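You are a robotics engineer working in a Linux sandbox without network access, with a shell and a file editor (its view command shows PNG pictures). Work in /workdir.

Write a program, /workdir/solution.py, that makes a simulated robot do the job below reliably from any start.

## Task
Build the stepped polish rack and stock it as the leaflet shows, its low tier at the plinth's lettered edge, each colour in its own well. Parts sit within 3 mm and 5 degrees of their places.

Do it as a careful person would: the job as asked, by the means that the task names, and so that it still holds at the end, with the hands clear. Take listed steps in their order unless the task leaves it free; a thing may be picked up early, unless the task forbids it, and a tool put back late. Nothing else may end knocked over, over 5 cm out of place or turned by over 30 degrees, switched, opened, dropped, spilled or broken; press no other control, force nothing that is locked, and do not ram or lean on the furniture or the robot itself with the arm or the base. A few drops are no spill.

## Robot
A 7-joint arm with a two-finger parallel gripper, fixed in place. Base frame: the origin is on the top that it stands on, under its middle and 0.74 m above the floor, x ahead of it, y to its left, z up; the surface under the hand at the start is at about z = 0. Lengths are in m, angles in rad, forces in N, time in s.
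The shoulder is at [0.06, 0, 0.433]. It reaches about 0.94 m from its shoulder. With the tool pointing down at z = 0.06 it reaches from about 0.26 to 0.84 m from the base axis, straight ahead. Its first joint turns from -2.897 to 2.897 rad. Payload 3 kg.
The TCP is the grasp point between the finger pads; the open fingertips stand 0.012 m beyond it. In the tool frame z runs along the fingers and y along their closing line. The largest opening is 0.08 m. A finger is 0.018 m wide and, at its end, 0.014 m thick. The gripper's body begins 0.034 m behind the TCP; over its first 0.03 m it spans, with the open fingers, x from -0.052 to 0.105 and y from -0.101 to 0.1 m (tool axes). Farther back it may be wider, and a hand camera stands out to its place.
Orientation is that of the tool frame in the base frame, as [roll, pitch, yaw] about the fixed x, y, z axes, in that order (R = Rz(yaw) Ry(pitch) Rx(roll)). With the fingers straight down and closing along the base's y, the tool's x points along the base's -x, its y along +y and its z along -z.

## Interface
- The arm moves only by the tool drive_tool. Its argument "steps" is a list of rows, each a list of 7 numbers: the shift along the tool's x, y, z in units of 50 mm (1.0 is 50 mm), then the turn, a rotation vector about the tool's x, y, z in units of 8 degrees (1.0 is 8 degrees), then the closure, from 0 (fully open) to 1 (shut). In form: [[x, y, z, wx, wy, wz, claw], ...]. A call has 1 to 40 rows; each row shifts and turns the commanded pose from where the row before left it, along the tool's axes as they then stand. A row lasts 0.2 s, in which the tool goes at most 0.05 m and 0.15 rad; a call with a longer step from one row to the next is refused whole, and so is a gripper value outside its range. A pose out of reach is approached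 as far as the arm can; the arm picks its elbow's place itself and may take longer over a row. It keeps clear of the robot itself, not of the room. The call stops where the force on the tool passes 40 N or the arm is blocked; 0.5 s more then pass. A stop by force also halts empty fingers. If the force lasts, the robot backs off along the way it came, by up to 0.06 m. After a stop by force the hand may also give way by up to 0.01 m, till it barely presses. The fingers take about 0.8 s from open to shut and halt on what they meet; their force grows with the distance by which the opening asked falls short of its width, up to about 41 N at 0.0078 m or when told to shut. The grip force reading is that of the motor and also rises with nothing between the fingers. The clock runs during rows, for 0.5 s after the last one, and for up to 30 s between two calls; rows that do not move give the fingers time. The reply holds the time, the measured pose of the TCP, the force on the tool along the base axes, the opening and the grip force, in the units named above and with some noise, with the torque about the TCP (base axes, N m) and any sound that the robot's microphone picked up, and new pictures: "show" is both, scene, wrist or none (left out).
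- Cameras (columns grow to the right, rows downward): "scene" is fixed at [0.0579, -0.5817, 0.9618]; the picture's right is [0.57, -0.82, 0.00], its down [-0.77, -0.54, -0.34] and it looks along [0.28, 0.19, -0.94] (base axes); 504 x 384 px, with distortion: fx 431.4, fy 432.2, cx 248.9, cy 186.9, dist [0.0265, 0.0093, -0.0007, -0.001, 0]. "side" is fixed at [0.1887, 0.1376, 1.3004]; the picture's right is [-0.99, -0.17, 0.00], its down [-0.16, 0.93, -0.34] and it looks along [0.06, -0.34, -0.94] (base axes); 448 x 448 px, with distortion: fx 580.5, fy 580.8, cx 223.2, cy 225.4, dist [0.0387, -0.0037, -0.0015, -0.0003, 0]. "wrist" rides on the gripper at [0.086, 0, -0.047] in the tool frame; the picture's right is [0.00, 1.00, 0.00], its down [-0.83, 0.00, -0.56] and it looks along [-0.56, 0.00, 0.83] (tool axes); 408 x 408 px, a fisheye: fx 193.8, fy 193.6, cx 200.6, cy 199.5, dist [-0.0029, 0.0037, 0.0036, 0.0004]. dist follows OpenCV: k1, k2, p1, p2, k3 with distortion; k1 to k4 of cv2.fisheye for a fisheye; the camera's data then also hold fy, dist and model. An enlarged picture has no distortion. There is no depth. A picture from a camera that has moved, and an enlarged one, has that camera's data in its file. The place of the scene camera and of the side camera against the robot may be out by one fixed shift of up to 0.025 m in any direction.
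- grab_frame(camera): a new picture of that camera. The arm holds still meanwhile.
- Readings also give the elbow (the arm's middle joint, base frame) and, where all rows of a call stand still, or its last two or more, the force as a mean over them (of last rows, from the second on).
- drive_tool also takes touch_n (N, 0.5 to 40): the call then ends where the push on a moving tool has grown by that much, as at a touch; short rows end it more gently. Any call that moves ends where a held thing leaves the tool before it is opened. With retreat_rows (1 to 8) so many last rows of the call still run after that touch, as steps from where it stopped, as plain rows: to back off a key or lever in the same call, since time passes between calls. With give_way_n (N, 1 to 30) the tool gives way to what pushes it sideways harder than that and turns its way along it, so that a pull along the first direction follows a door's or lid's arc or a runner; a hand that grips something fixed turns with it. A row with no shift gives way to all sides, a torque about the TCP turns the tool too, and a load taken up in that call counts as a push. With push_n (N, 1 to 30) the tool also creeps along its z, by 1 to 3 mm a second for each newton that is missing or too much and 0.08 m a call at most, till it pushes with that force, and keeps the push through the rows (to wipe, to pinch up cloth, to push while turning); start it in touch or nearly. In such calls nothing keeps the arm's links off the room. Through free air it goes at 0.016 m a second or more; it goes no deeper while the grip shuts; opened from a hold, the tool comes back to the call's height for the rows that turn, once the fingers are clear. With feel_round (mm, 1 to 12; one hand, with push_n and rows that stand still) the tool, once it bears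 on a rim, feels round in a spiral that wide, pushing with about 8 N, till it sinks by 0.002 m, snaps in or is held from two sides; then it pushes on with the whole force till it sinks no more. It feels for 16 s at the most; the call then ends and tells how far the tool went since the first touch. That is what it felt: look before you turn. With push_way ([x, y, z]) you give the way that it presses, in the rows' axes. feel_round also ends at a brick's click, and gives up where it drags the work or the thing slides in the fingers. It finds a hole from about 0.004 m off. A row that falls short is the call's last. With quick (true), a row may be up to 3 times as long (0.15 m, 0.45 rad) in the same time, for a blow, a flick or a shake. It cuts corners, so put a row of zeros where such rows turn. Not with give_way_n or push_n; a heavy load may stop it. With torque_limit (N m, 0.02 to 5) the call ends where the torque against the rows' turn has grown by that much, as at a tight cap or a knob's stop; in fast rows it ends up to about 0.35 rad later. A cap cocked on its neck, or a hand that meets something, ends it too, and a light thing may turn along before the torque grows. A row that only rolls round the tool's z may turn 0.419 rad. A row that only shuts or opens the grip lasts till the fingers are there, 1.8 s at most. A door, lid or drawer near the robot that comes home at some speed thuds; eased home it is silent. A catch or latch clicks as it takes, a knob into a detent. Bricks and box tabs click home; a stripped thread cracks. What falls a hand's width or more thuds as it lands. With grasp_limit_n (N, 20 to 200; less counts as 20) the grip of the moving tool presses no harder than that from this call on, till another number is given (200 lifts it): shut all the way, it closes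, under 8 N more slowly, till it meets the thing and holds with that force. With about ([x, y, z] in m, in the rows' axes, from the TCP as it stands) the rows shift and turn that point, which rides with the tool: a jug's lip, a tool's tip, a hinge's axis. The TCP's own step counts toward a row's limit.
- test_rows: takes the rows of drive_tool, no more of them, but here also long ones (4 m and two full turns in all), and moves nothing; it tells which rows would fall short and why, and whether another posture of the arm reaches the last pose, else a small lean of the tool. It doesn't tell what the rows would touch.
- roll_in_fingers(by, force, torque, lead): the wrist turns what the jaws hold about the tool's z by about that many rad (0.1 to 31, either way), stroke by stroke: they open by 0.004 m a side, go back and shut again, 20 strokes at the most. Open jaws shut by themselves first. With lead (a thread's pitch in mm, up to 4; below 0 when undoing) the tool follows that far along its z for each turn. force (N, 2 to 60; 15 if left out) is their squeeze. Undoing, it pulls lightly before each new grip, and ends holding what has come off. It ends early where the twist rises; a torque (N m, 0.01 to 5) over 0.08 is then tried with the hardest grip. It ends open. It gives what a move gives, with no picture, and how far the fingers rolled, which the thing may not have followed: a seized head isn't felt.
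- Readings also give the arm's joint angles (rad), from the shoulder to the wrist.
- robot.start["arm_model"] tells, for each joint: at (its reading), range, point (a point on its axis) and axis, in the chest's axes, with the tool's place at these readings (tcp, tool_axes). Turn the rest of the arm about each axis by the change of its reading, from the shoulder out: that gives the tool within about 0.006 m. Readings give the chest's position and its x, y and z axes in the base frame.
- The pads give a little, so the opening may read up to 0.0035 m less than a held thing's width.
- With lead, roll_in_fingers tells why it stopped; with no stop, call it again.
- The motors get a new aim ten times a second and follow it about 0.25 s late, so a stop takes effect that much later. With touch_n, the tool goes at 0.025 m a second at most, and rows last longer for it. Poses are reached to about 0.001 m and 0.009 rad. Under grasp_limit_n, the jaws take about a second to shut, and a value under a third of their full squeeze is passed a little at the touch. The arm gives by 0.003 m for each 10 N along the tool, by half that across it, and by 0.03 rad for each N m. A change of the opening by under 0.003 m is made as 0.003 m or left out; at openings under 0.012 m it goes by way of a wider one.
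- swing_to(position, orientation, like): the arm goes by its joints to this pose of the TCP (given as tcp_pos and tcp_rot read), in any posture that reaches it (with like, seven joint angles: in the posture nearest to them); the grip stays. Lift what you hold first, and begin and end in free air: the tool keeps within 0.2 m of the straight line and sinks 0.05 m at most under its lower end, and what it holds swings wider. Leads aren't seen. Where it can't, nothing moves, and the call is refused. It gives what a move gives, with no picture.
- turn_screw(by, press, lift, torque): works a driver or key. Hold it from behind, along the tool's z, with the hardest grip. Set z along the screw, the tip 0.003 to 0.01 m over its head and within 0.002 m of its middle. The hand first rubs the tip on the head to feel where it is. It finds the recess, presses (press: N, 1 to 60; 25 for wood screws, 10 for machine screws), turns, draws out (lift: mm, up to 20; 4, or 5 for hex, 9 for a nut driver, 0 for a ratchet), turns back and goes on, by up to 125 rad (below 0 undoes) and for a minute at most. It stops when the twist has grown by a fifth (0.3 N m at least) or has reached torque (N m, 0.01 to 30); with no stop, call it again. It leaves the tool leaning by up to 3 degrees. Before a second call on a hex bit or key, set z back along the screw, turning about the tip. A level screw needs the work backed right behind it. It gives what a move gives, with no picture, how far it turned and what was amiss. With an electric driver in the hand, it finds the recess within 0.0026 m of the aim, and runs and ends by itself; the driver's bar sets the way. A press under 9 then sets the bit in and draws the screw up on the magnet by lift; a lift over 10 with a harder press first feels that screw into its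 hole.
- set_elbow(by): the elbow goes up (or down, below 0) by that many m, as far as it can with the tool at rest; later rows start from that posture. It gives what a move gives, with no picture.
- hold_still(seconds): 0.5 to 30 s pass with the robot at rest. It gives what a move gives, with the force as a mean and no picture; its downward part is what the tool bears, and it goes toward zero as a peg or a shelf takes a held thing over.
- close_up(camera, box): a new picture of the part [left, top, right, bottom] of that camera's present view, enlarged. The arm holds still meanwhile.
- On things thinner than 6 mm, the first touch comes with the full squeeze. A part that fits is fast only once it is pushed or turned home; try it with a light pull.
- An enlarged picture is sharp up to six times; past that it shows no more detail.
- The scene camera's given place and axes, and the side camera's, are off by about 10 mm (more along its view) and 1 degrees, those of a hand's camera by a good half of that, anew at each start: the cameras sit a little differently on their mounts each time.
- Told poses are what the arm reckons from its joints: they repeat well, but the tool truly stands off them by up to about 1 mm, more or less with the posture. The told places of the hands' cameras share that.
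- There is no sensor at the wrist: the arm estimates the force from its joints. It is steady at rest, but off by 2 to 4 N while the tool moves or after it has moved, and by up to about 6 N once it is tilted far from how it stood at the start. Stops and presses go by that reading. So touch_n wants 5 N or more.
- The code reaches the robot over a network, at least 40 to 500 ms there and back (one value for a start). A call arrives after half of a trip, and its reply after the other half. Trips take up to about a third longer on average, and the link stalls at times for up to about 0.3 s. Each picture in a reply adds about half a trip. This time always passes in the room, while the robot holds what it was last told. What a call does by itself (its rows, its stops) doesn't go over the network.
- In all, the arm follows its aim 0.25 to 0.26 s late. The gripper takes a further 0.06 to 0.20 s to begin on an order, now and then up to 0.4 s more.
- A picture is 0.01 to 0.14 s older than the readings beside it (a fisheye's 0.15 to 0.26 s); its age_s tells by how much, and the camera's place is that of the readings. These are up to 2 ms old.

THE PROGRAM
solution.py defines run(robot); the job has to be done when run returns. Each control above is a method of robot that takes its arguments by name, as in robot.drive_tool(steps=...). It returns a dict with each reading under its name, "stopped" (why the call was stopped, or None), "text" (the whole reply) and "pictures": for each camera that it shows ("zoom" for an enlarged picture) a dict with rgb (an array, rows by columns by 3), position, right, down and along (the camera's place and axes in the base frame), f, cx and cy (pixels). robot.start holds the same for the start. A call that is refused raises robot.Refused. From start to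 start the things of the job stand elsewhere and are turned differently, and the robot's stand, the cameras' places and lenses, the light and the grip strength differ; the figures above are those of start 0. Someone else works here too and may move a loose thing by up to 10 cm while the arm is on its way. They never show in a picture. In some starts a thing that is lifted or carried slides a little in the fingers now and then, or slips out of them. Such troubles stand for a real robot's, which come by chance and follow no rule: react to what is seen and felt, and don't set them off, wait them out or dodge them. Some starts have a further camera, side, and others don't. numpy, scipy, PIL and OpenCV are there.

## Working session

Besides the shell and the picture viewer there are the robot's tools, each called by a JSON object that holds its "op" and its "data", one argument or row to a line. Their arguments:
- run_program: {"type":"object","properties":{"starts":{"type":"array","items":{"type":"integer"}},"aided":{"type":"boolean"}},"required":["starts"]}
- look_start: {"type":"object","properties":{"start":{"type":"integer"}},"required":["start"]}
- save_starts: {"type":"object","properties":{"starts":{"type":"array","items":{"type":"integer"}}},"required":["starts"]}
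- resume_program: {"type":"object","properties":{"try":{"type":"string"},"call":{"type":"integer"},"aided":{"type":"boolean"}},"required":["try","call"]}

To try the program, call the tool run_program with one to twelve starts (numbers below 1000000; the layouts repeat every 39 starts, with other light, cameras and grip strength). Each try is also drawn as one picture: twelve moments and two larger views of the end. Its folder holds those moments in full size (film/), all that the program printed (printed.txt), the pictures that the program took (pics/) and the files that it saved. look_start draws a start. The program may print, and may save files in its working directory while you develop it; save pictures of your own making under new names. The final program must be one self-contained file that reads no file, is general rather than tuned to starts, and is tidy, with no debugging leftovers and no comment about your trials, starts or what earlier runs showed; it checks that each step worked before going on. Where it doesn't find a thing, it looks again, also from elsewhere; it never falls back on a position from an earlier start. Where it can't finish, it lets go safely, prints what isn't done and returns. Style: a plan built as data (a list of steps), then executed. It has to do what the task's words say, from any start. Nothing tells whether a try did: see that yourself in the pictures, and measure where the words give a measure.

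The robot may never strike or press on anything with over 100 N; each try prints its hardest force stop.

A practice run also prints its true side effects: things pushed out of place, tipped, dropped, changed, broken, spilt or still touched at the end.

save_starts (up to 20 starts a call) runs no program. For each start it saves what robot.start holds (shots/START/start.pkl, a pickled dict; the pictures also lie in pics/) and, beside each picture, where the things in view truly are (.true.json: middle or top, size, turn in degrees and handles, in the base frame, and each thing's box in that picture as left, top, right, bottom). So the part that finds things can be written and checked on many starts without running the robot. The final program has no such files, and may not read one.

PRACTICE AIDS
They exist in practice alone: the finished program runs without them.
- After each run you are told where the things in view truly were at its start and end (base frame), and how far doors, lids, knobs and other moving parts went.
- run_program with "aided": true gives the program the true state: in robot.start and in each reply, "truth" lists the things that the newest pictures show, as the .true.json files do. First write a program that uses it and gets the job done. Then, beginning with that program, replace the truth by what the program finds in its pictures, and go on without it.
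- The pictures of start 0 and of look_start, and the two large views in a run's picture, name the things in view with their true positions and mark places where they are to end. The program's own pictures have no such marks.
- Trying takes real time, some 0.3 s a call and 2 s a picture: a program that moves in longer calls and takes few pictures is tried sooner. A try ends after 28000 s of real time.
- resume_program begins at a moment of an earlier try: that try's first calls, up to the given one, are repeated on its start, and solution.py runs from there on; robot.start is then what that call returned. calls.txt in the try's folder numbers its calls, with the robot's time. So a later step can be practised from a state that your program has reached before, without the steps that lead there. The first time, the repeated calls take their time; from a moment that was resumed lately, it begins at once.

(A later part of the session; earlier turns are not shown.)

```bash
cd /workdir && cat src/e_arm* src/f_control*
```

```text
# ---------------------------------------------------------------- the arm's geometry

SHOULDER = np.array([0.06, 0.0, 0.433])
UPPER_ARM = np.array([0.0825, 0.0, 0.316])
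FOREARM = np.array([-0.0825, 0.0, 0.384])
WRIST_TO_TCP = np.array([-0.088, 0.0, 0.207])
JOINT_RANGE = np.array([[-2.862, 2.862], [-1.728, 1.728], [-2.862, 2.862], [0.105, 3.037],
                        [-2.862, 2.862], [-0.576, 3.124], [-3.648, 2.077]])
HEADROOM, HEADROOM_FROM = 0.68, 0.34

# Balls that cover the links: the joint they follow, their place from the shoulder, elbow or wrist, their radius.
LINK_BALLS = [(1, 0, 0.055, 0, 0.07), (1, 0, -0.055, 0, 0.07), (1, 0, 0, 0.1, 0.07), (2, 0, 0, 0.19, 0.065),
              (2, 0.04, 0.02, 0.26, 0.07), (3, 0, 0.05, 0, 0.065), (3, 0, -0.05, 0, 0.065), (3, -0.06, 0, 0.07, 0.07),
              (3, -0.0825, 0, 0.14, 0.06), (4, 0, 0.05, -0.17, 0.055), (4, 0, 0.08, -0.09, 0.045), (4, 0, 0.065, 0, 0.06),
              (5, 0, -0.01, 0, 0.056), (5, -0.088, 0, -0.03, 0.055), (5, -0.088, 0, 0.03, 0.052), (5, -0.088, 0, 0.075, 0.047),
              (6, -0.045, -0.045, 0.082, 0.034)]

# The robot keeps the balls of its wrist and of its hand out of those round its base and round its turning trunk.
WRIST_BALLS = slice(9, 16)
HAND_BALLS = np.array([[-0.029, 0, -0.065, 0.027], [0, -0.069, -0.063, 0.035], [0, 0.085, -0.055, 0.021], [0.092, 0, -0.072, 0.02]])
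BASE_BALLS = np.array([[0.045, 0.004, 0.13, 0.115], [0.067, 0.005, 0.172, 0.099], [-0.02, 0, 0.14, 0.1]])
TRUNK_BALLS = np.array([[-0.003, -0.009, -0.151, 0.075], [-0.01, -0.092, -0.096, 0.047], [0.002, 0.083, 0.002, 0.063], [0, -0.075, -0.008, 0.072]])


def spin(axis, angles):
    """Rotation matrices about y (1) or z (2) for an array of angles."""
    a, b = (2, 0) if axis == 1 else (0, 1)
    out = np.zeros(np.shape(angles) + (3, 3))
    out[..., axis, axis] = 1
    out[..., a, a] = out[..., b, b] = np.cos(angles)
    out[..., b, a] = np.sin(angles)
    out[..., a, b] = -out[..., b, a]
    return out


def forward(joints):
    """For rows of joint angles: the tool's poses and the link balls (x, y, z, radius)."""
    joints = np.atleast_2d(joints)
    axes = list(itertools.accumulate((spin(2 - k % 2, joints[:, k]) for k in range(7)), np.matmul))
    elbow = SHOULDER + axes[2] @ UPPER_ARM
    wrist = elbow + axes[3] @ FOREARM
    origins = [SHOULDER] * 3 + [elbow, wrist, wrist, wrist + axes[5] @ (WRIST_TO_TCP * EX)]
    balls = np.zeros((len(joints), len(LINK_BALLS), 4))
    for k, (joint, *place, radius) in enumerate(LINK_BALLS):
        balls[:, k, :3], balls[:, k, 3] = origins[joint] + axes[joint] @ place, radius
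    poses = np.tile(np.eye(4), (len(joints), 1, 1))
    poses[:, :3, :3], poses[:, :3, 3] = axes[6], wrist + axes[5] @ WRIST_TO_TCP
    return poses, balls


def placed(balls, axes, origins):
    """The balls as carried by each of some frames."""
    return np.dstack([balls[:, :3] @ axes.transpose(0, 2, 1) + origins, np.tile(balls[:, 3], (len(axes), 1))])


def postures(pose):
    """All the joint angles, finely sampled, that put the tool at the pose."""
    q7 = np.arange(*JOINT_RANGE[6], 0.008)
    hand = pose[:3, :3] @ spin(2, -q7)
    span = pose[:3, 3] - hand @ WRIST_TO_TCP - SHOULDER
    upper, lower = np.linalg.norm(UPPER_ARM), np.linalg.norm(FOREARM)
    crook = math.atan2(UPPER_ARM[0], UPPER_ARM[2]) - math.atan2(FOREARM[0], FOREARM[2])
    found = []
    with np.errstate(invalid="ignore"):
        q4 = crook + np.arccos((dot(span, span) - upper ** 2 - lower ** 2) / (2 * upper * lower))
        in_forearm = spin(1, -q4) @ UPPER_ARM + FOREARM
        in_hand = np.einsum("nij,ni->nj", hand, span)
        opening = np.arccos(in_forearm[:, 2] / np.hypot(in_hand[:, 0], in_hand[:, 2]))
        for sign in (1, -1):
            q6 = wrap(sign * opening - np.arctan2(in_hand[:, 0], in_hand[:, 2]))
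            rolled = np.einsum("nij,nj->ni", spin(1, q6), in_hand) * np.sign(in_forearm[:, :1])
            q5 = np.arctan2(-rolled[:, 1], rolled[:, 0])
            arm = hand @ spin(1, -q6) @ spin(2, -q5) @ spin(1, -q4)
            for flip in (1, -1):
                found.append(np.c_[np.arctan2(flip * arm[:, 1, 2], flip * arm[:, 0, 2]), flip * np.arccos(arm[:, 2, 2]),
                                   np.arctan2(flip * arm[:, 2, 1], -flip * arm[:, 2, 0]), q4, q5, q6, q7])
    found = np.vstack(found)
    return found[((found > JOINT_RANGE[:, 0] + 0.02) & (found < JOINT_RANGE[:, 1] - 0.02)).all(1)]


def strain(joints):
    """How awkward postures are: twisted upper arm or forearm, joints near their stops."""
    room = np.minimum(joints - JOINT_RANGE[:, 0], JOINT_RANGE[:, 1] - joints)
    near_stops = np.maximum(0, 1 - room / np.array([0.4, 0.4, 0.4, 0.12, 0.4, 0.4, 0.3])) ** 2
    swivel = np.sin(joints[..., 1]) * np.sin(joints[..., 2])
    return 3 * near_stops.sum(-1) + 0.5 * joints[..., 2] ** 2 + 4 * swivel ** 2 + 0.15 * joints[..., 4] ** 2


def follow(joints, poses):
    """The postures that the arm passes through, from joints on, as its tool follows the poses; or None
    if it cannot, or only by whirling a joint."""
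    passed = [joints]
    for pose in poses:
        length, angle = gap(forward(joints)[0][0], pose)
        for _ in range(10):
            tools = forward(joints + 1e-5 * np.eye(8, 7, -1))[0]
            miss = offset(tools[0], pose)
            if np.abs(miss).max() < 0.001:
                break
            steps = inverse(tools[0]) @ tools[1:] * 1e5
            rates = np.c_[steps[:, :3, 3], steps[:, 2, 1], steps[:, 0, 2], steps[:, 1, 0]]
            for _ in range(2):
                wanted = joints + rates @ np.linalg.solve(rates.T @ rates + 1e-5 * np.eye(6), miss)
                rates[(wanted < JOINT_RANGE[:, 0]) | (wanted > JOINT_RANGE[:, 1])] = 0
            joints = np.clip(wanted, *JOINT_RANGE.T)
        else:
            return None
        if np.abs(joints - passed[-1]).max() > 0.02 + 11 * length + 3 * angle:
            return None
        passed.append(joints)
    return np.array(passed)


def between(start, end, length=0.03, angle=0.15):
    """Poses at even steps along the straight way from start (left out) to end."""
    six = offset(start, end)
    count = max(1, math.ceil(np.linalg.norm(six[:3]) / length), math.ceil(np.linalg.norm(six[3:]) / angle))
    return [start @ nudge(six * (k + 1) / count) for k in range(count)]


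def aim(place, azimuth, pitch=0.0, roll=0.0):
    """The tool pointing down with its camera towards azimuth; pitch above zero lifts the camera's side."""
    return level(*place, azimuth) @ turn(EX * math.pi) @ turn(EY * pitch) @ turn(EX * roll)


# ---------------------------------------------------------------- clearance

PALM = [box((-0.022, 0.022), (-0.088, 0.088), (-0.064, -0.034)), box((-0.024, 0.024), (-0.096, 0.096), (-0.064, -0.0365)),
        box((-0.026, 0.026), (-0.102, 0.102), (-0.064, -0.041)), box((-0.033, 0.033), (-0.104, 0.104), (-0.1, -0.058)), box((-0.053, 0), (-0.02, 0.02), (-0.1, -0.043)),
        box((0.072, 0.096), (-0.014, 0.014), (-0.06, -0.04)), box((0.08, 0.106), (-0.014, 0.014), (-0.075, -0.054)),
        box((0.02, 0.09), (-0.009, 0.009), (-0.11, -0.06))]
STAND = [box((-0.2, 0.148), (-0.132, 0.217), (0.068, 0.101)), box((-0.13, 0.1), (-0.11, 0.15), (0, 0.07)),
         box((-0.195, -0.105), (0.115, 0.205), (0.1, 1.5))]
BALK_SIZE = np.array([0.012, 0.012, 0.02, 0.12, 0.12, 0.4])
COMPASS = circle(1, 0, 24)[:, :2]


def fingers(opening):
    return [box((-half, half), (sign * opening / 2, sign * (opening / 2 + thick)), along) for sign in (1, -1)
            for half, thick, along in ((0.008, 0.0142, (-0.006, 0.011)), (0.01, 0.02, (-0.018, -0.006)), (0.011, 0.027, (-0.034, -0.018)))]


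def hand(opening, *loads):
    """The hand's solids in the tool's axes, with those of loads: pairs of a pose in these axes and boxes."""
    return Solids([(np.eye(4), PALM + fingers(opening)), *loads])


def fingertips(opening):
    return np.array(list(itertools.product((-0.009, 0.009), (-opening / 2 - 0.014, opening / 2 + 0.014), [0.012])))


PALM_CORNERS = Shape("palm", PALM).corners


class Room:
    """What the arm must keep clear of: things, its stand, the top, all that lies far from the known ground,
    and whatever hangs overhead along the wall behind the leaflet. Balks are tool poses that did not work out."""

    def __init__(self, bodies, ground, balks):
        self.balks = balks
        self.things = Solids([(np.eye(4), STAND)] + [(b.pose, b.shape.solids) for b in bodies])
        self.bounds = np.maximum((np.array(ground)[:, :2] @ COMPASS.T).max(0) + 0.21, COMPASS @ SHOULDER[:2] + 0.25)
        self.eaves = COMPASS, COMPASS @ SHOULDER[:2] + HEADROOM_FROM
        for leaflet in (b for b in bodies if b.shape is LEAFLET):
            back = unit(leaflet.pose[:2, 1])[None]
            self.eaves = back, back @ leaflet.pose[:2, 3] - 0.1

    def hand_gap(self, solids, pose):
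        corners = carry(pose, PALM_CORNERS)
        return min(self.things.gap_to(solids, pose), corners[:, 2].min() - TRAY_FLOOR,
                   (self.bounds - corners[:, :2] @ COMPASS.T).min())

    def arm_gaps(self, joints):
        """For rows of joint angles, the least gap of the links to anything."""
        poses, balls = forward(joints)
        centres, radii = balls[..., :3], balls[..., 3]
        overhead = np.maximum(HEADROOM - centres[..., 2], (self.eaves[1] - centres[..., :2] @ self.eaves[0].T).min(2)) - radii
        around = (self.bounds - centres[..., :2] @ COMPASS.T).min(2) - radii
        outer = np.hstack([balls[:, WRIST_BALLS], placed(HAND_BALLS, poses[:, :3, :3], poses[:, None, :3, 3])])
        inner = np.hstack([np.tile(BASE_BALLS, (len(poses), 1, 1)), placed(TRUNK_BALLS, spin(2, np.atleast_2d(joints)[:, 0]), SHOULDER)])
        to_self = np.linalg.norm(outer[:, :, None, :3] - inner[:, None, :, :3], axis=3) - outer[..., 3:] - inner[:, None, :, 3]
        return np.minimum.reduce([self.things.gap_to_balls(balls), to_self.min((1, 2)),
                                  np.minimum.reduce([overhead, around, centres[..., 2] - radii - TRAY_FLOOR]).min(1)])

    def gap_along(self, joints, solids):
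        return min(self.arm_gaps(joints).min(), *(self.hand_gap(solids, pose) for pose in forward(joints)[0]))

    def balked(self, route):
        """How many of the balks lie on a route."""
        return sum(any(np.abs(offset(pose, balk) / BALK_SIZE).max() < 1 for pose in route) for balk in self.balks)

    def posture(self, route, near=None):
        """The cost of the best posture from which the tool can follow a route, and the joints at the route's end."""
        def effort(joints):
            return strain(joints) + (0 if near is None else 0.08 * np.abs(joints - near).sum(-1))

        options = postures(route[0])
        options = options[np.argsort(effort(options))][:360:6]
        best = math.inf, None
        if len(options):
            costs = effort(options) + crowding(self.arm_gaps(options))
            poses = [pose for start, end in zip(route, route[1:]) for pose in between(start, end)]
            for index in np.argsort(costs)[:3]:
                passed = follow(options[index], poses) if costs[index] < best[0] - 0.5 else None
                cost = math.inf if passed is None else effort(passed).max() + crowding(self.arm_gaps(passed).min())
                if cost < best[0]:
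                    best = float(cost), passed[-1]
        return best[0] + 4 * self.balked(route), best[1]


def crowding(gap, ample=0.02):
    """The cost of passing something with this gap."""
    return np.where(gap < MM, math.inf, 4 * np.maximum(0, 1 - gap / ample) ** 3)


# ---------------------------------------------------------------- commanding the robot

WIDEST = 0.08


class Trouble(Exception):
    """Something did not go as planned; the step that met it is tried again."""
    weight = 1


class Absence(Trouble):
    """A thing was not found in a thorough search."""
    weight = 3


class Impasse(Trouble):
    """There is no way to go on with a step as things stand."""
    weight = 6


class Hindrance(Trouble):
    """The arm did not get to where it was sent."""


class Arm:
    """The robot's controls in terms of poses, with its latest readings."""

    def __init__(self, robot):
        self.robot = robot
        self.mount = Body(None, np.eye(4))
        self.claw = 0.0
        self.holding = None
        self._note(robot.start, None)

    def _note(self, reply, goal):
        self.pose = shift(*reply["tcp_pos"])
        self.pose[:3, :3] = Rotation.from_euler("xyz", reply["tcp_rot"]).as_matrix()
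        self.joints = np.array(reply["joint angles"], float)
        self.opening = float(reply["gripper_width"])
        self.stopped = reply["stopped"]
        shortfall = np.max(np.array(gap(self.pose, goal)) / (1.5 * MM, 0.015)) if goal is not None else math.inf
        self.goal = self.pose if self.stopped or shortfall > 1 else goal
        if self.holding is not None and (self.opening < self.holding / 3 or "left the tool" in (self.stopped or "")):
            self.holding = None
            raise Trouble("the part slipped out of the fingers")
        if "blocked" in (self.stopped or "") or (goal is not None and not self.stopped and shortfall > 3):
            raise Hindrance(f"the arm falls short ({self.stopped or 'out of reach'})")
        return not self.stopped

    def swing(self, joints, pose=None, splits=2):
        """Goes by the joints to a posture: in halves if the robot finds no way there, and at last by rows."""
        pose = forward(joints)[0][0] if pose is None else pose
        angles = Rotation.from_matrix(pose[:3, :3]).as_euler("xyz")
        try:
            reply = self.robot.swing_to(position=pose[:3, 3].tolist(), orientation=angles.tolist(), like=joints.tolist())
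        except self.robot.Refused:
            if splits:
                self.swing((self.joints + joints) / 2, None, splits - 1)
                self.swing(joints, pose, splits - 1)
            else:
                self.move(*forward(np.linspace(self.joints, joints, 8)[1:-1])[0], pose)
        else:
            if not self._note(reply, pose):
                raise Hindrance(f"the arm was held up ({self.stopped})")

    def drive(self, *route, stride=0.025, **options):
        """Moves straight from pose to pose; tells whether the tool got through without a stop."""
        poses = [self.goal]
        for pose in route:
            if max(gap(poses[-1], pose)) > 0.02 * MM:
                poses += between(poses[-1], pose, stride, 4 * stride)
        rows = [offset(a, b) / np.repeat([0.05, 8 * DEG], 3) for a, b in zip(poses, poses[1:])]
        for first in range(0, len(rows), 40):
            steps = [row.tolist() + [self.claw] for row in rows[first:first + 40]]
            if not self._note(self.robot.drive_tool(steps=steps, **options), poses[first + len(steps)]):
                return False
        return True

    def move(self, *route, **options):
        """Like drive, where a stop means trouble."""
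        if not self.drive(*route, **options):
            raise Hindrance(f"the hand was held up ({self.stopped})")

    def set_fingers(self, opening):
        claw, self.holding = float(np.clip(1 - opening / WIDEST, 0, 1)), None
        if claw != self.claw:
            self.claw = claw
            self._note(self.robot.drive_tool(steps=[[0.0] * 6 + [claw]]), self.goal)

    def look(self, points=(), field=0.07):
        """A whole picture, then enlarged ones that cover the points with fields about that wide."""
        self._note(self.robot.hold_still(seconds=0.5), self.goal)
        whole = View(self.robot.grab_frame(camera="wrist")["pictures"]["wrist"], self.opening, self.mount)
        return [whole] + self.zoom(whole, points, field)

    def zoom(self, whole, points, field=0.07):
        views = []
        for point in points:
            pixel = whole.pixels(point)
            if whole.framed(pixel, 10) and not any(view.framed(view.pixels(point), 70) for view in views):
                half = np.clip(whole.focal[0] * field / 2 / np.linalg.norm(point - whole.pose[:3, 3]), 30, 75)
                centre = np.clip(pixel, half, whole.size - half)
                reply = self.robot.close_up(camera="wrist", box=[int(v) for v in np.r_[centre - half, centre + half]])
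                views.append(View(reply["pictures"]["zoom"], self.opening, self.mount))
        return views
```

```bash
cd /workdir && cat src/g_plan* src/i_routes*
```

```text
# ---------------------------------------------------------------- ways to hold the parts

@dataclass(eq=False)
class Grasp:
    """The tool's pose in a part's axes, the width it holds, the opening it comes with, what speaks against it, whether
    it is too rough to fit the part with, how far short it may be taken, and the pose that it settles into once the
    part is lifted, if that is another."""
    pose: np.ndarray
    width: float
    opening: float
    cost: float
    rough: bool = False
    spare: float = 4.5 * MM
    settles: np.ndarray = None

    @property
    def settled(self):
        return self if self.settles is None else replace(self, pose=self.settles, settles=None)


@dataclass(eq=False)
class Pinch:
    """Points by which a part can be pinched however it lies: the direction across the part there (along it if it is
    round), its width, and how far past such a point the fingertips should reach and have to."""
    points: list
    axis: np.ndarray
    width: float
    bites: tuple
    round: bool = False


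@dataclass(eq=False)
class Kind:
    """How one kind of part is handled: its usual grasps, its pinches, the turns that leave it alike, the ways to set it
    down in groups that are each a move further from being fitted, how deep it goes in, where it waits over its seat,
    its points that are worth a close look, how far (degrees) it tends to turn between the pads, and the leans at which
    it can stay in its seat."""
    shape: Shape
    grasps: list
    pinches: list
    twins: list
    stances: list
    depth: float
    hover: tuple
    marks: list
    play: tuple
    wobble: tuple = (0,)


def spins(count, *rests):
    return [turn(EZ * 2 * math.pi * k / count) @ rest for k in range(count) for rest in rests or [np.eye(4)]]


def leaning(place, azimuth, pitch=0, roll=0):
    return aim(place, azimuth * DEG, pitch * DEG, roll * DEG)


def downhill(tool):
    """The steepest way down in the plane of the pads."""
    return unit(tool[2, 1] * tool[:3, 1] - EZ)


def backed_off(tool, distance=0.032):
    """The tool drawn back as steeply as its pads allow, or along its fingers if these lean far."""
    onward = downhill(tool) if tool[:3, 2] @ downhill(tool) > math.cos(41 * DEG) else tool[:3, 2]
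    return shift(*-distance * onward) @ tool


def biting(point, closing, pitch, bite):
    """The tool that closes along a direction and comes down on a point, with its lowest fingertips that far past it."""
    up = unit(EZ - closing[2] * closing)
    tool = np.eye(4)
    tool[:3, :3] = np.c_[np.cross(up, closing), closing, -up] @ turn(EY * pitch * DEG)[:3, :3]
    tip = 0.012 * tool[:3, 2]
    return shift(*point - tip + (tip @ up - (carry(tool, fingertips(0)) @ up).min() - bite) * up) @ tool


def improvised(kind, pose):
    """Grasps made up for a part as it lies."""
    own, floor = Solids([(pose, kind.shape.solids)]), kind.shape.underside(pose) - 0.3 * MM
    for pinch in kind.pinches:
        axis, opening, (ample, least) = pose[:3, :3] @ pinch.axis, min(pinch.width + 0.011, WIDEST), np.array(pinch.bites) * MM
        bare = hand(opening)
        closings = [turn(axis * roll * DEG)[:3, :3] @ unit(np.cross(EZ, axis)) for roll in (0, 12, -12, 24, -24)] if pinch.round else [axis]
        closings = [sign * c for c in closings for sign in (1, -1) if abs(axis[2] if pinch.round else c[2]) < 0.7]
        for point, closing, pitch in itertools.product(carry(pose, pinch.points), closings, (0, 14, -14, 29, -28, -33, 37, 45)):
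            lowest = carry(biting(point, closing, pitch, 0), fingertips(opening))[:, 2].min()
            deepest = min(ample, (lowest - floor) / math.sqrt(1 - closing[2] ** 2))
            for bite in np.arange(deepest, least, -max(1.5 * MM, (ample - least) / 3)):
                tool = biting(point, closing, pitch, bite)
                lever = np.linalg.norm((point - carry(pose, kind.shape.middle))[:2])
                cost = 9 + (pitch / 30) ** 2 + 8 * closing[2] ** 2 + 20 * lever + 4 * ((ample - bite) / (ample - least)) ** 2
                if all(own.gap_to(bare, backed_off(tool, distance)) > 0.5 * MM for distance in (0, 0.008)):
                    yield Grasp(inverse(pose) @ tool, pinch.width, opening, cost, kind is not SIDES, bite - least)


def side_grasps():
    return [Grasp(leaning((0, 0.034, 0.088), azimuth, pitch), 2 * SIDE_HALF, 0.024, cost + (pitch / 25) ** 2)
            for azimuth, cost in ((-90, 0), (90, 1.5)) for pitch in (0, 10, -10, 20, -20, 30, -30)]


def tier_grasps():
    across = [Grasp(biting(x * MM * EX, closing, pitch, -MM), 2 * TIER_Y, 0.053, (x / 30) ** 2 + (pitch / 15) ** 2)
              for x in (0, 20, -20, 40, -40) for closing in (-EY, EY) for pitch in (0, 12, -12, 25)]
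    by_wells = [Grasp(leaning((0, WELL_Y, TIER_TOP - (8.5 - abs(pitch) / 8) * MM), azimuth, pitch) @ shift(z=-0.012),
                      0.067, 0.076, 4 + (pitch / 30) ** 2, abs(pitch) > 10)
                for azimuth in (-90, 90) for pitch in (0, 8, -8, -15, -20, -25, -30)]
    return across + by_wells


def rail_grasps():
    """A rail that is taken aslant turns nearly into line with the pads. The foot of its near leg shows well only if
    the camera looks at it from the side."""
    def pose(x, pitch, roll, reach):
        return leaning((x * MM, 0, BAR_HEIGHT), 0, pitch, roll) @ shift(z=-reach * MM)

    def cost(x, pitch, roll, reach):
        eye = carry(pose(x, pitch, 0, reach), MOUNT[:3, 3])
        steepness = max(0, 1 - math.atan2(eye[0] - LEG_X, eye[2]) / (24 * DEG))
        return (x / 30) ** 2 + min(6, 8 * steepness ** 2) + (pitch / 8) ** 2 + (roll / 5) ** 2 + ((reach + 3) / 4.5) ** 2

    return [Grasp(pose(x, pitch, roll, reach), 2 * BAR_RADIUS, 0.014, cost(x, pitch, roll, reach), spare=min(4.5, 9.5 - reach) * MM,
                  settles=pose(x, pitch, 1.5 * np.sign(roll), reach))
            for x in range(-30, 46, 15) for pitch in (0, 12, -12) for roll in (0, 5, -5, 10, -10) for reach in (-3, 0, 7.5)]


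def bottle_grasps():
    return [Grasp(leaning((0, 0, 0.057), 0, pitch), 2 * CAP_RADIUS, 0.025, (pitch / 30) ** 2, pitch < -12) for pitch in (0, 15, -10, 30, -25)]


SIDES = Kind(
    SIDE, side_grasps(),
    [Pinch([(0, y * MM, z * MM) for y, z in ((45, 90), (0, 55), (-55, 20), (10, 14), (60, 40))], EX, 2 * SIDE_HALF, (14, 0)),
     Pinch([(0, STEP_RUN, 0.085)], EY, STEP_RUN, (4.7, 0)),
     Pinch([(0, y, STEP_TOPS[1] / 2) for y in (0.014, -0.014)], EZ, STEP_TOPS[1], (4.7, 0)),
     Pinch([(0, -0.036, STEP_TOPS[0] / 2)], EZ, STEP_TOPS[0], (4.7, 0))],
    spins(1), [spins(4), spins(12, *SIDE.falls)], SLOT_DEPTH, (0.03, 0, 0.025), [pin_foot(0), pin_foot(1)], (0.03, 2.5, 0.1))
TIERS = Kind(
    TIER, tier_grasps(),
    [Pinch([(x * MM, 0, TIER_TOP / 2) for x in (0, 35, -35, 60, -60, 85, -85)], EY, 2 * TIER_Y, (6.5, -3)),
     Pinch([(x * MM, y * MM, TIER_TOP / 2) for x in (23, -23, 80, -80) for y in (10, -10)], EZ, TIER_TOP, (12, -2))],
    spins(1), [spins(2), spins(4, turn(EY * math.pi / 2), turn(-EY * math.pi / 2)), spins(2, *TIER.falls)],
    PIN_HEIGHT, (0, -0.01, 0.04), [(x, 0, TIER_TOP) for x in (-0.075, 0.075)], (0.5, 2.5, 0.5))
RAILS = Kind(
    RAIL, rail_grasps(),
    [Pinch([(x * MM, 0, BAR_HEIGHT) for x in (0, 25, -25, 45, -45)], EX, 2 * BAR_RADIUS, (9, 1.2), True),
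     Pinch([(x, 0, z) for x in (-LEG_X, LEG_X) for z in (0.017, 0.019, 0.021)], EX, 2 * BAR_RADIUS, (7, 1.2))],
    spins(2), [RAIL.settings[:8] + RAIL.settings[-7:]], LEG_DEPTH, (0, 0.01, 0.022), [(x, 0, 0.028) for x in (-LEG_X, LEG_X)], (2.5, 0.7, 0.3), (0, -5, 5))
BOTTLES = Kind(
    BOTTLE, bottle_grasps(),
    [Pinch([(0, 0, 0.05)], EZ, 2 * CAP_RADIUS, (12, 3), True), Pinch([(0, 0, 0.02)], EZ, 2 * BOTTLE_RADIUS, (10, 3), True)],
    spins(24), [spins(1), spins(12, BOTTLE.rests[1])], WELL_DEPTH, (0, 0, 0.025), [(0, 0, 0.03)], (0.3, 0.6, 0.3))


# ---------------------------------------------------------------- the plan

@dataclass(eq=False)
class Step:
    """A part to be fitted. Each mate names a host, a point of the host, and the point of the part that goes there."""
    name: str
    kind: Kind
    mates: list
    colour: str = ""

    @property
    def sort(self):
        return self.kind.shape, self.colour

    @property
    def hosts(self):
        return list(dict.fromkeys(host for host, _, _ in self.mates))

    @property
    def needs(self):
        """The steps that must be done first; among the bottles the order is free."""
        return [step.name for step in PLAN[:PLAN.index(self)] if step.kind is not BOTTLES]


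TIER_NAMES = ["low tier", "middle tier", "top tier"]
SIDE_PLACES = {"left side": -SIDE_X, "right side": SIDE_X}
COLOURS = [["red", "orange", "yellow"], ["green", "teal", "blue"], ["purple", "pink", "black"]]

PLAN = (
    [Step(name, SIDES, [("plinth", (x, y, PLINTH_TOP - SLOT_DEPTH), (0, y, 0)) for y in (-0.06, 0.06)])
     for name, x in SIDE_PLACES.items()]
    + [Step(tier, TIERS, [(side, pin_foot(k), (x, 0, 0)) for side, x in SIDE_PLACES.items()])
       for k, tier in enumerate(TIER_NAMES)]
    + [Step(f"rail of the {tier}", RAILS, [(tier, (x, LEG_Y, TIER_TOP - LEG_DEPTH), (x, 0, 0)) for x in (-LEG_X, LEG_X)])
       for tier in TIER_NAMES]
    + [Step(f"{colour} bottle", BOTTLES, [(tier, (x, WELL_Y, TIER_TOP - WELL_DEPTH), (0, 0, 0))], colour)
       for tier, row in zip(TIER_NAMES, COLOURS) for x, colour in zip((-WELL_X, 0, WELL_X), row)]
)

HOMES = {"plinth": np.zeros(3)}
for planned in PLAN:
    HOMES[planned.name] = np.mean([HOMES[host] + point - np.array(own) for host, point, own in planned.mates], 0)


# ---------------------------------------------------------------- choosing grasps, routes and viewpoints

SLACK = 4.5 * MM
FOLDED = 2.96


@dataclass(eq=False)
class Stage:
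    """Poses that a part may be brought to, the tool's ways there with their costs, and how high the hand may stay."""
    poses: list
    ways: list
    slack: float


@dataclass(eq=False)
class Leg:
    """One end of a transfer: the part's pose there, the tool's way out as shifts, and the joints at its end."""
    pose: np.ndarray
    way: list
    cost: float
    joints: np.ndarray = None


@dataclass(eq=False)
class Transfer:
    part: Body
    grasp: Grasp
    take: Leg
    put: Leg

    @property
    def cost(self):
        return self.grasp.cost + self.take.cost + self.put.cost


def along(way, pose):
    return [shift(*step) @ pose for step in way]


def alike(kind, poses):
    return [pose @ twin for pose in poses for twin in kind.twins]


def at_rest(kind, pose):
    """How a part comes to rest that is set down at a pose: a rail swings round its bar till it hangs."""
    return level(*carry(pose, BAR_HEIGHT * EZ) - BAR_HEIGHT * EZ, yaw_of(pose)) if kind is RAILS else pose


def legs(kind, grasp, poses, ways, room, slack=0.0, touch=0.0):
    """The legs that the hand has room for if it may stay high by slack, and the part seem to graze things by touch;
    the cheapest first."""
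    bare, laden = hand(grasp.opening), hand(grasp.width, (inverse(grasp.pose), kind.shape.solids))
    found = []
    for pose in poses:
        tool = pose @ grasp.pose
        if tool[2, 2] > -0.45 or carry(tool, fingertips(grasp.opening))[:, 2].min() < kind.shape.underside(pose) - 0.5 * MM:
            continue
        at_part = crowding(min(room.hand_gap(bare, shift(z=slack) @ tool), room.hand_gap(bare, backed_off(tool))), 0.012)
        for extra, way in ways if at_part < math.inf else []:
            route = along(way, tool)
            passed = between(route[1], route[-1], 0.02)
            cost = extra + max(at_part, crowding(min(room.hand_gap(laden, p) for p in passed) + MM + touch, 0.008))
            found.append(Leg(pose, way, float(cost)))
            if cost <= extra + at_part:
                break
    return sorted((leg for leg in found if leg.cost < math.inf), key=lambda leg: leg.cost)


def best_leg(options, grasp, room, near, limit=math.inf):
    """The leg that is cheapest, and under a limit, once the arm's posture counts too; or None."""
    best = None
    for leg in options:
        if leg.cost >= limit:
            break
        cost, joints = room.posture(along(leg.way, leg.pose @ grasp.pose), near)
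        if leg.cost + cost < limit:
            best, limit = Leg(leg.pose, leg.way, leg.cost + cost, joints), leg.cost + cost - 0.1
    return best


def ways_out(kind, place):
    """Straight up, up a little and then away from the robot or towards it, or aslant; each with its cost."""
    up, outward = (kind.depth + 0.008) * EZ, unit((place - SHOULDER) * (1, 1, 0))
    return ([(cost, [0 * up, up, up + rise * EZ + out * outward]) for cost, rise, out in
             ((0, 0.04, 0), (0.5, 0.04, 0.04), (1, 0.03, 0.08), (1, 0.04, -0.05))]
            + [(12, [0 * up, aside, 2 * aside + 0.04 * EZ]) for aside in circle(0.02, 0.008, 8)])


def ways_in(step, seat):
    """From the seat up to where the part waits: inward of its mates, so that the camera sees them."""
    kind = step.kind
    inward = -np.sign(np.mean([point[0] for _, point, _ in step.mates]))
    hover = seat[:3, :3] @ (np.array(kind.hover) * (inward, 1, 1)) + kind.depth * EZ
    return [(0, [0 * EZ, hover[2] * EZ, hover]), (1, [0 * EZ, hover[2] * EZ]), (2, [0 * EZ, (kind.depth + 0.012) * EZ])]


def best_transfer(kind, rooms, stage, joints, rough):
    """The cheapest way to bring one of the parts, each given with the room round it, to a stage; or None."""
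    targets = alike(kind, stage.poses)
    choices = [(grasp, part, kind.twins) for grasp in kind.grasps for part in rooms]
    choices += [(grasp, part, spins(1)) for part in rooms if part.astray or part.lean > 0.1 for grasp in improvised(kind, part.pose)]
    best, limit = None, math.inf
    for grasp, part, twins in sorted(choices, key=lambda choice: choice[0].cost):
        if grasp.cost < limit and (rough or not grasp.rough):
            room = rooms[part]
            takes = legs(kind, grasp, [part.pose @ twin for twin in twins], ways_out(kind, part.place), room, touch=3 * MM * part.astray)
            puts = legs(kind, grasp.settled, targets, stage.ways, room, stage.slack) if takes else []
            take = best_leg(takes, grasp, room, joints, limit - grasp.cost - puts[0].cost) if puts else None
            put = best_leg(puts, grasp.settled, room, take.joints, limit - grasp.cost - take.cost) if take else None
            if put:
                best = Transfer(part, grasp, take, put)
                limit = best.cost - 0.1
    return best


def next_transfer(kind, rooms, stages, joints):
    """The transfer that brings a part to the earliest of the stages from which it can be brought on to the first; or None."""
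    for k, stage in enumerate(stages):
        while transfer := best_transfer(kind, rooms, stage, joints, rough=k > 0):
            moved = Body(kind.shape, at_rest(kind, transfer.put.pose), astray=True)
            if k == 0 or next_transfer(kind, {moved: rooms[transfer.part]}, stages[:k], transfer.put.joints):
                return transfer
            stage = replace(stage, poses=[p for p in stage.poses if not np.allclose(at_rest(kind, p)[:3, 2:], moved.pose[:3, 2:])])
    return None


def rises(room, solids, pose, joints):
    """The pose and ever higher ones to which the tool can go straight up; each with the joints there."""
    found = [(pose, joints)]
    near = min(room.gap_along(joints[None], solids), 0.01)
    for height in (0.025, 0.05, 0.08, 0.12, 0.17, 0.23):
        passed = follow(found[-1][1], between(found[-1][0], shift(z=height) @ pose, 0.02))
        if passed is None or passed[-1, 3] > max(FOLDED, joints[3]) or room.gap_along(passed, solids) < near - MM:
            break
        found.append((shift(z=height) @ pose, passed[-1]))
    return found


def swept(first, last):
    return np.linspace(first, last, 2 + int(np.abs(last - first).max() / 0.04))


def roominess(room, solids, pose):
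    return min(room.hand_gap(solids, pose), solids.underside(pose) - 2 * TRAY_FLOOR)


def passable(room, solids, passed, margins):
    """Whether the hand keeps these margins in the postures passed, and the arm half as much."""
    return ((room.arm_gaps(passed) > margins / 2).all()
            and all(roominess(room, solids, pose) > margin for pose, margin in zip(forward(passed)[0], margins)))


def detour(room, solids, first, last, ample):
    """Postures that lead from first to last round all obstacles, found by growing a random tree from each; or None."""
    ends = np.array([first, last])
    spare = np.array([min(roominess(room, solids, forward(end)[0][0]), 2 * room.arm_gaps(end)[0]) - MM for end in ends])

    def free(one, other):
        passed = swept(one, other)
        margins = (spare + 0.02 * np.abs(passed[:, None] - ends).max(2)).min(1)
        return passable(room, solids, passed, np.minimum(margins, ample))

    def nearest(tree, joints):
        return min(tree, key=lambda path: np.abs(path[-1] - joints) @ (2, 2, 1, 2, 1, 1, 0.5))

    random, trees = np.random.default_rng(0), [[[first]], [[last]]]
    for count in range(600):
        wish = first + (last - first) * random.uniform(0, 1, 7) + random.normal(0, 0.3, 7) - (0, 0.3, 0, 0.15, 0, 0, 0)
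        path = nearest(trees[count % 2], wish)
        step = path[-1] + (wish - path[-1]) * min(1, random.uniform(0.1, 0.7) / np.abs(wish - path[-1]).max())
        step = np.clip(step, JOINT_RANGE[:, 0] + 0.05, JOINT_RANGE[:, 1] - 0.05)
        if free(path[-1], step):
            trees[count % 2].append(path + [step])
            other = nearest(trees[1 - count % 2], step)
            if free(step, other[-1]):
                stops = (path + [step] + other[::-1])[::-1 if count % 2 else 1]
                kept = [0]
                while kept[-1] < len(stops) - 1:
                    kept.append(next(k for k in range(len(stops) - 1, kept[-1], -1) if free(stops[kept[-1]], stops[k])))
                return [stops[k] for k in kept[1:]]
    return None


def passage(room, solids, start, start_joints, end, end_joints):
    """The lowest roomy passage between two poses: the pose to climb to, the postures to swing to, and the pose
    at the last of these."""
    climbs, descents = rises(room, solids, start, start_joints), rises(room, solids, end, end_joints)
    pairs = sorted(itertools.product(range(len(climbs)), range(len(descents))), key=lambda pair: pair[0] ** 2 + pair[1] ** 2)
    for ample in (0.026, 0.014, 0.005):
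        for (here, first), (there, last) in ((climbs[i], descents[j]) for i, j in pairs):
            passed = swept(first, last)
            if passable(room, solids, passed, np.full(len(passed), ample)):
                return here, [last], there
        (here, first), (there, last) = climbs[:3][-1], descents[:3][-1]
        stops = detour(room, solids, first, last, ample)
        if stops:
            return here, stops, there
    raise Hindrance("there is no clear way for the arm")


def viewpoints(target, eyes, screens):
    """The tool's poses, each after its cost, in which the camera sees a target from one of the eyes (cost, place)."""
    poses = []
    for (extra, eye), azimuth, pitch in itertools.product(eyes, range(0, 360, 20), (0, 20, -20)):
        tool = leaning((0, 0, 0), azimuth, pitch)
        tool[:3, 3] = eye - carry(tool, MOUNT[:3, 3])
        sight = unit(carry(inverse(tool @ MOUNT), target))
        if sight[2] > 0.75 and sight[1] < 0.2 and all(
                clear_share(carry(inverse(b.pose), [target]), carry(inverse(b.pose), eye), b.shape.screens, MM) == 1 for b in screens):
            poses.append((extra + 4 * (1 - sight[2]) + (pitch / 40) ** 2, tool))
    return poses


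def easiest(room, solids, poses, near):
    """The best of the tool's poses (cost, pose), once its room and the arm's posture count too, with the joints; or None."""
    options = [(cost + crowding(room.hand_gap(solids, tool) - 0.01), tool) for cost, tool in poses]
    best, least = None, math.inf
    for cost, tool in sorted(options, key=lambda option: option[0]):
        if cost >= least:
            break
        strained, joints = room.posture([tool], near)
        if cost + strained < least:
            best, least = (tool, joints), cost + strained
    return best
```

```bash
cd /workdir && cat src/j_scout*
```

```text
# ---------------------------------------------------------------- getting about and looking round

def lettering(plinth, sign, view):
    """How much more upright strokes show in the middle of one of the plinth's long faces than beside it."""
    xs, zs = np.arange(-0.04, 0.04, 0.2 * MM), np.arange(0.005, 0.0145, 0.5 * MM)
    points = carry(plinth.pose, np.stack(np.meshgrid(xs, [sign * PLINTH_Y], zs), -1)[0])
    face = np.log(view.colours(view.pixels(points)).mean(2) + 8)
    strokes = (ndimage.gaussian_filter(face, (1.5, 2)) - ndimage.gaussian_filter(face, (10, 2))) ** 2
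    seen = view.sees(points.reshape(-1, 3)).reshape(face.shape).all(1)
    middle, beside = seen & (np.abs(xs) < 0.012), seen & (np.abs(xs) > 0.022)
    return math.sqrt(strokes[middle].mean() / strokes[beside].mean()) if min(middle.sum(), beside.sum()) > 40 else None


class Scout:
    """Takes the hand and its camera about the work place, and keeps the bench's picture of it true."""

    def __init__(self, robot):
        self.arm, self.bench = Arm(robot), Bench()
        self.bench.ground.append(self.arm.pose[:3, 3])
        self.grasp = None
        self.bearings = itertools.cycle(np.array([90, 90, 55, 125]) * DEG)

    def solids(self):
        loads = [(inverse(self.grasp.pose), self.bench.held.shape.solids)] if self.bench.held else []
        return hand(self.arm.opening, *loads)

    def look(self, points=(), field=0.07):
        """Pictures of the surroundings, in which a held part counts as a screen."""
        held = self.bench.held
        return [view.screened(view.tool @ inverse(self.grasp.pose), held.shape) if held else view for view in self.arm.look(points, field)]

    def travel(self, pose, joints):
        arm = self.arm
        try:
            here, stops, there = passage(self.bench.room(), self.solids(), arm.goal, arm.joints, pose, joints)
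            arm.move(here)
            for stop in stops[:-1]:
                arm.swing(stop)
            arm.swing(stops[-1], there)
            arm.move(pose, stride=0.015)
        except Hindrance:
            self.bench.balks.append(pose)
            raise

    def look_from(self, poses, points=(), field=0.07):
        """Pictures from the best of the tool's poses (cost, pose) that the arm can get to."""
        for _ in range(3):
            spot = easiest(self.bench.room(), self.solids(), poses, self.arm.joints)
            if spot is None:
                break
            try:
                self.travel(*spot)
                return self.look(points, field)
            except Hindrance as hindrance:
                print(f"another viewpoint is needed: {hindrance}")
        return []

    def overlook(self, place):
        """Takes the camera high over a place, or as near to that as the arm comes with ease, and looks down."""
        azimuth, radius = math.atan2(*(place - SHOULDER)[1::-1]), np.linalg.norm((place - SHOULDER)[:2])
        poses = [(15 * abs(out - radius) + abs(swerve), aim(SHOULDER * (1, 1, 0) + out * heading(azimuth + swerve) + 0.32 * EZ, azimuth + math.pi, 20 * DEG))
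                 for out in (0.33, 0.38, 0.44, 0.51, 0.58) for swerve in (0, 0.25, -0.25)]
        return self.look_from(poses)

    def peer(self, target, eyes, points=(), field=0.07, screens=()):
        """Looks at a target from the best of the eyes (cost, place) that the camera can get to."""
        return self.look_from(viewpoints(target, eyes, screens), points, field)

    def circle_round(self, place, height, count, points=(), field=0.07):
        """Looks at a place from that many sides, other ones each time, from about that height or more."""
        views = []
        for azimuth in np.arange(count) * 2 * math.pi / count + math.atan2(*(place - SHOULDER)[1::-1]) + next(self.bearings):
            eyes = [(12 * up + abs(swerve) + 20 * (0.08 - out), place * (1, 1, 0) + out * heading(azimuth + swerve) + (height + up) * EZ)
                    for up in (0, 0.05, 0.11) for swerve in (0, 0.6, -0.6) for out in (0.08, 0.04)]
            views += self.peer(place, eyes, points, field)
        return views

    # ---- the first look round

    def survey(self):
        bench, views, visited = self.bench, [], []
        place, bench.fixtures = bench.ground[0], [UNSEEN]
        while place is not None:
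            visited.append(place)
            for view in self.overlook(place):
                views.append(view)
                bench.keep_landmarks()
                bench.add_landmarks(view)
                bench.calibrate(views, self.arm.mount, (12, 12, 8, 6, 4, 3, 2, 1.5, 1))
                bench.discover(views, np.mean(visited, 0), 0.62)
                bench.ground += [b.place for b in bench.bodies if b.shape in (PLINTH, TIER)]
            place = self.next_outlook(visited)
        if not bench.all_of(PLINTH):
            raise Absence("the plinth is not to be seen")
        bench.fixtures = []
        return views

    def next_outlook(self, visited):
        def remoteness(place):
            return min(np.linalg.norm((place - other)[:2]) for other in visited)

        places = [b.place for b in self.bench.bodies if b.shape is not LEAFLET]
        for group in ([PLINTH], [TIER, SIDE], [RAIL, BOTTLE]):
            known = [b.place for b in self.bench.bodies if b.shape in group]
            if known and remoteness(np.median(known, 0)) > 0.12 and len(visited) < 6:
                self.bench.ground.append(np.median(known, 0))
                return np.median(known, 0)
        if self.bench.missing():
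            fan = [SHOULDER * (1, 1, 0) + radius * heading(azimuth * DEG) for radius in (0.33, 0.5) for azimuth in range(-105, 106, 15)]
            fan = [p for p in fan if remoteness(p) > 0.15 and min(np.linalg.norm((p - q)[:2]) for q in places + visited[:1]) < 0.2]
            return min(fan, key=remoteness, default=None) if len(visited) < 9 else None
        return None

    def find_front(self, views):
        """Turns the plinth's axes so that its lettered face is the front."""
        bench = self.bench
        plinth = bench.all_of(PLINTH)[0]
        marks = {}
        for sign in (-1, 1):
            face = carry(plinth.pose, (0, sign * PLINTH_Y, PLINTH_TOP / 2))
            eyes = [(cost + abs(x) * 5, carry(plinth.pose, (x, sign * (PLINTH_Y + out), up))) for x in (0, -0.06, 0.06)
                    for cost, out, up in ((0, 0.09, 0.17), (0.3, 0.11, 0.22), (0.6, 0.06, 0.16), (1.2, 0.06, 0.21), (2, 0.04, 0.16))]
            near = self.peer(face, eyes, [face], 0.09, [b for b in bench.bodies if b is not plinth])
            if near:
                views += near
                bench.calibrate(views, self.arm.mount, (6, 4, 3, 2, 1.5, 1, 0.7))
                marks[sign] = lettering(plinth, sign, views[-1])
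        say("lettering", marks, plinth.support, "missing", [(s.name, c) for s, c in bench.missing()])
        votes = sum(sign * math.log(mark / 1.8) for sign, mark in marks.items() if mark)
        if abs(votes) < 0.2 or plinth.support < 0.5:
            bench.loose = []
            raise Trouble("the plinth's lettering cannot be made out")
        if votes > 0:
            plinth.pose = plinth.pose @ turn(EZ * math.pi)
        bench.keep_landmarks()
        bench.discover(views, plinth.place, 0.62)
        bench.loose.remove(plinth)
        bench.built["plinth"] = plinth
        bench.ground += [point for b in bench.bodies if b.shape is not LEAFLET for point in carry(b.pose, b.shape.corners)]

    # ---- finding things again

    def search_rack(self):
        bench = self.bench
        views = self.circle_round(bench.built["plinth"].place, 0.38, 3)
        bench.find_rack(views)
        if bench.rack_lost:
            raise Absence("the rack is not to be seen")
        bench.review(views)

    def search(self, step):
        """Looks for a step's part round its last place, however it may lie there, and then everywhere."""
        bench, sort = self.bench, step.sort
        fellows = [b for b in bench.loose + bench.vacated if b.shape is sort[0]] or [bench.built["plinth"]]
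        place = bench.last_seen.get(sort, np.mean([b.place for b in fellows], 0)) * (1, 1, 0.5)
        top = max([0.12] + [carry(b.pose, b.shape.corners)[:, 2].max() for b in bench.built.values()])
        views = self.circle_round(place, top + 0.14, 3)
        if np.linalg.norm((place - bench.built["plinth"].place)[:2]) < 0.2:
            bench.find_rack(views)
            if self.note_seated(step, views):
                return
        bench.review(views)
        bench.discover(views, place, 0.3, sure=0.6)
        if sort in bench.missing():
            guesses = bench.half_seated(step, views) + bench.rummage(views, place, 0.13, sort)
            self.examine(sorted(guesses, key=lambda body: -body.merit), views)
        if sort in bench.missing():
            known = np.array([b.place for b in bench.bodies + bench.vacated if b.shape is not LEAFLET])
            for spot in (known[known[:, 1].argmin()], bench.built["plinth"].place, known[known[:, 1].argmax()]):
                views += self.overlook(spot)
            bench.review(views)
            bench.discover(views, place, 0.62)
        if sort in bench.missing():
            self.examine(bench.rummage(views, place, 0.3, sort), views)
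        if sort in bench.missing():
            raise Absence("the part is not to be seen")

    def examine(self, guesses, views):
        """Takes a closer look at the likeliest guesses, and admits the first that stands it."""
        bench = self.bench
        for _ in range(2):
            say("   guesses", [(np.round(b.place * 1000), round(b.support, 2), round(b.evidence)) for b in guesses[:6]])
            if not guesses or guesses[0].support < 0.35:
                return
            place, shape = guesses[0].place, guesses[0].shape
            alike = [b for b in guesses if np.linalg.norm(b.place - place) < 0.04]
            guesses = [b for b in guesses if b not in alike]
            bench.fixtures.append(alike[0])
            try:
                near = self.circle_round(place, place[2] + 0.16, 2, [place], 2.2 * np.abs(shape.corners - shape.middle).max())
            finally:
                bench.fixtures.remove(alike[0])
            near, far = ([view.unexplained(bench.bodies) for view in group] for group in (near, views))
            for body in alike[:8]:
                fit([upright(body, 4, 8)], far + near, bench.bodies, (4, 2.5, 1.5, 1, 0.7))
                judge(body, near, bench.bodies + [body])
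                body.views = tuple(near)
            best = max(alike[:8], key=lambda body: body.merit)
            say("   examined", best.place * 1000, best.pose[2, :3], "%.2f %.0f" % (best.support, best.evidence))
            bench.admit(best, views + near, 0.45)
            if best in bench.loose:
                return

    def inspect(self):
        """Looks the rack over from its front, and strikes off those of its uppermost parts that are not in their seats."""
        bench, views = self.bench, []
        rack = bench.built["plinth"].pose
        for x in (-0.05, 0.05):
            eyes = [(cost, carry(rack, (x, y, z))) for cost, y, z in ((0, -0.13, 0.27), (0.5, -0.09, 0.29), (1.5, -0.03, 0.31), (3, 0.05, 0.33))]
            views += self.peer(carry(rack, (0, 0, 0.1)), eyes, [carry(rack, (x, 0, 0.11))], 0.15)
        bench.find_rack(views)
        done = [step for step in PLAN if step.name in bench.built]
        for step in done:
            if not any(step.name in other.hosts for other in done) and not self.note_seated(step, views):
                place = bench.built[step.name].place
                if not self.note_seated(step, self.circle_round(place, place[2] + 0.19, 2, [place], 0.16)):
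                    bench.lose(bench.built[step.name])
        bench.shaken = False

    def note_seated(self, step, views):
        """Counts a step as done if the views show its part in its seat; gives the part as they show it."""
        part = None if self.bench.rack_lost else self.bench.seated(step, views)
        if part:
            self.bench.built[step.name] = Body(part.shape, self.bench.seat(step), part.colour)
        return part
```

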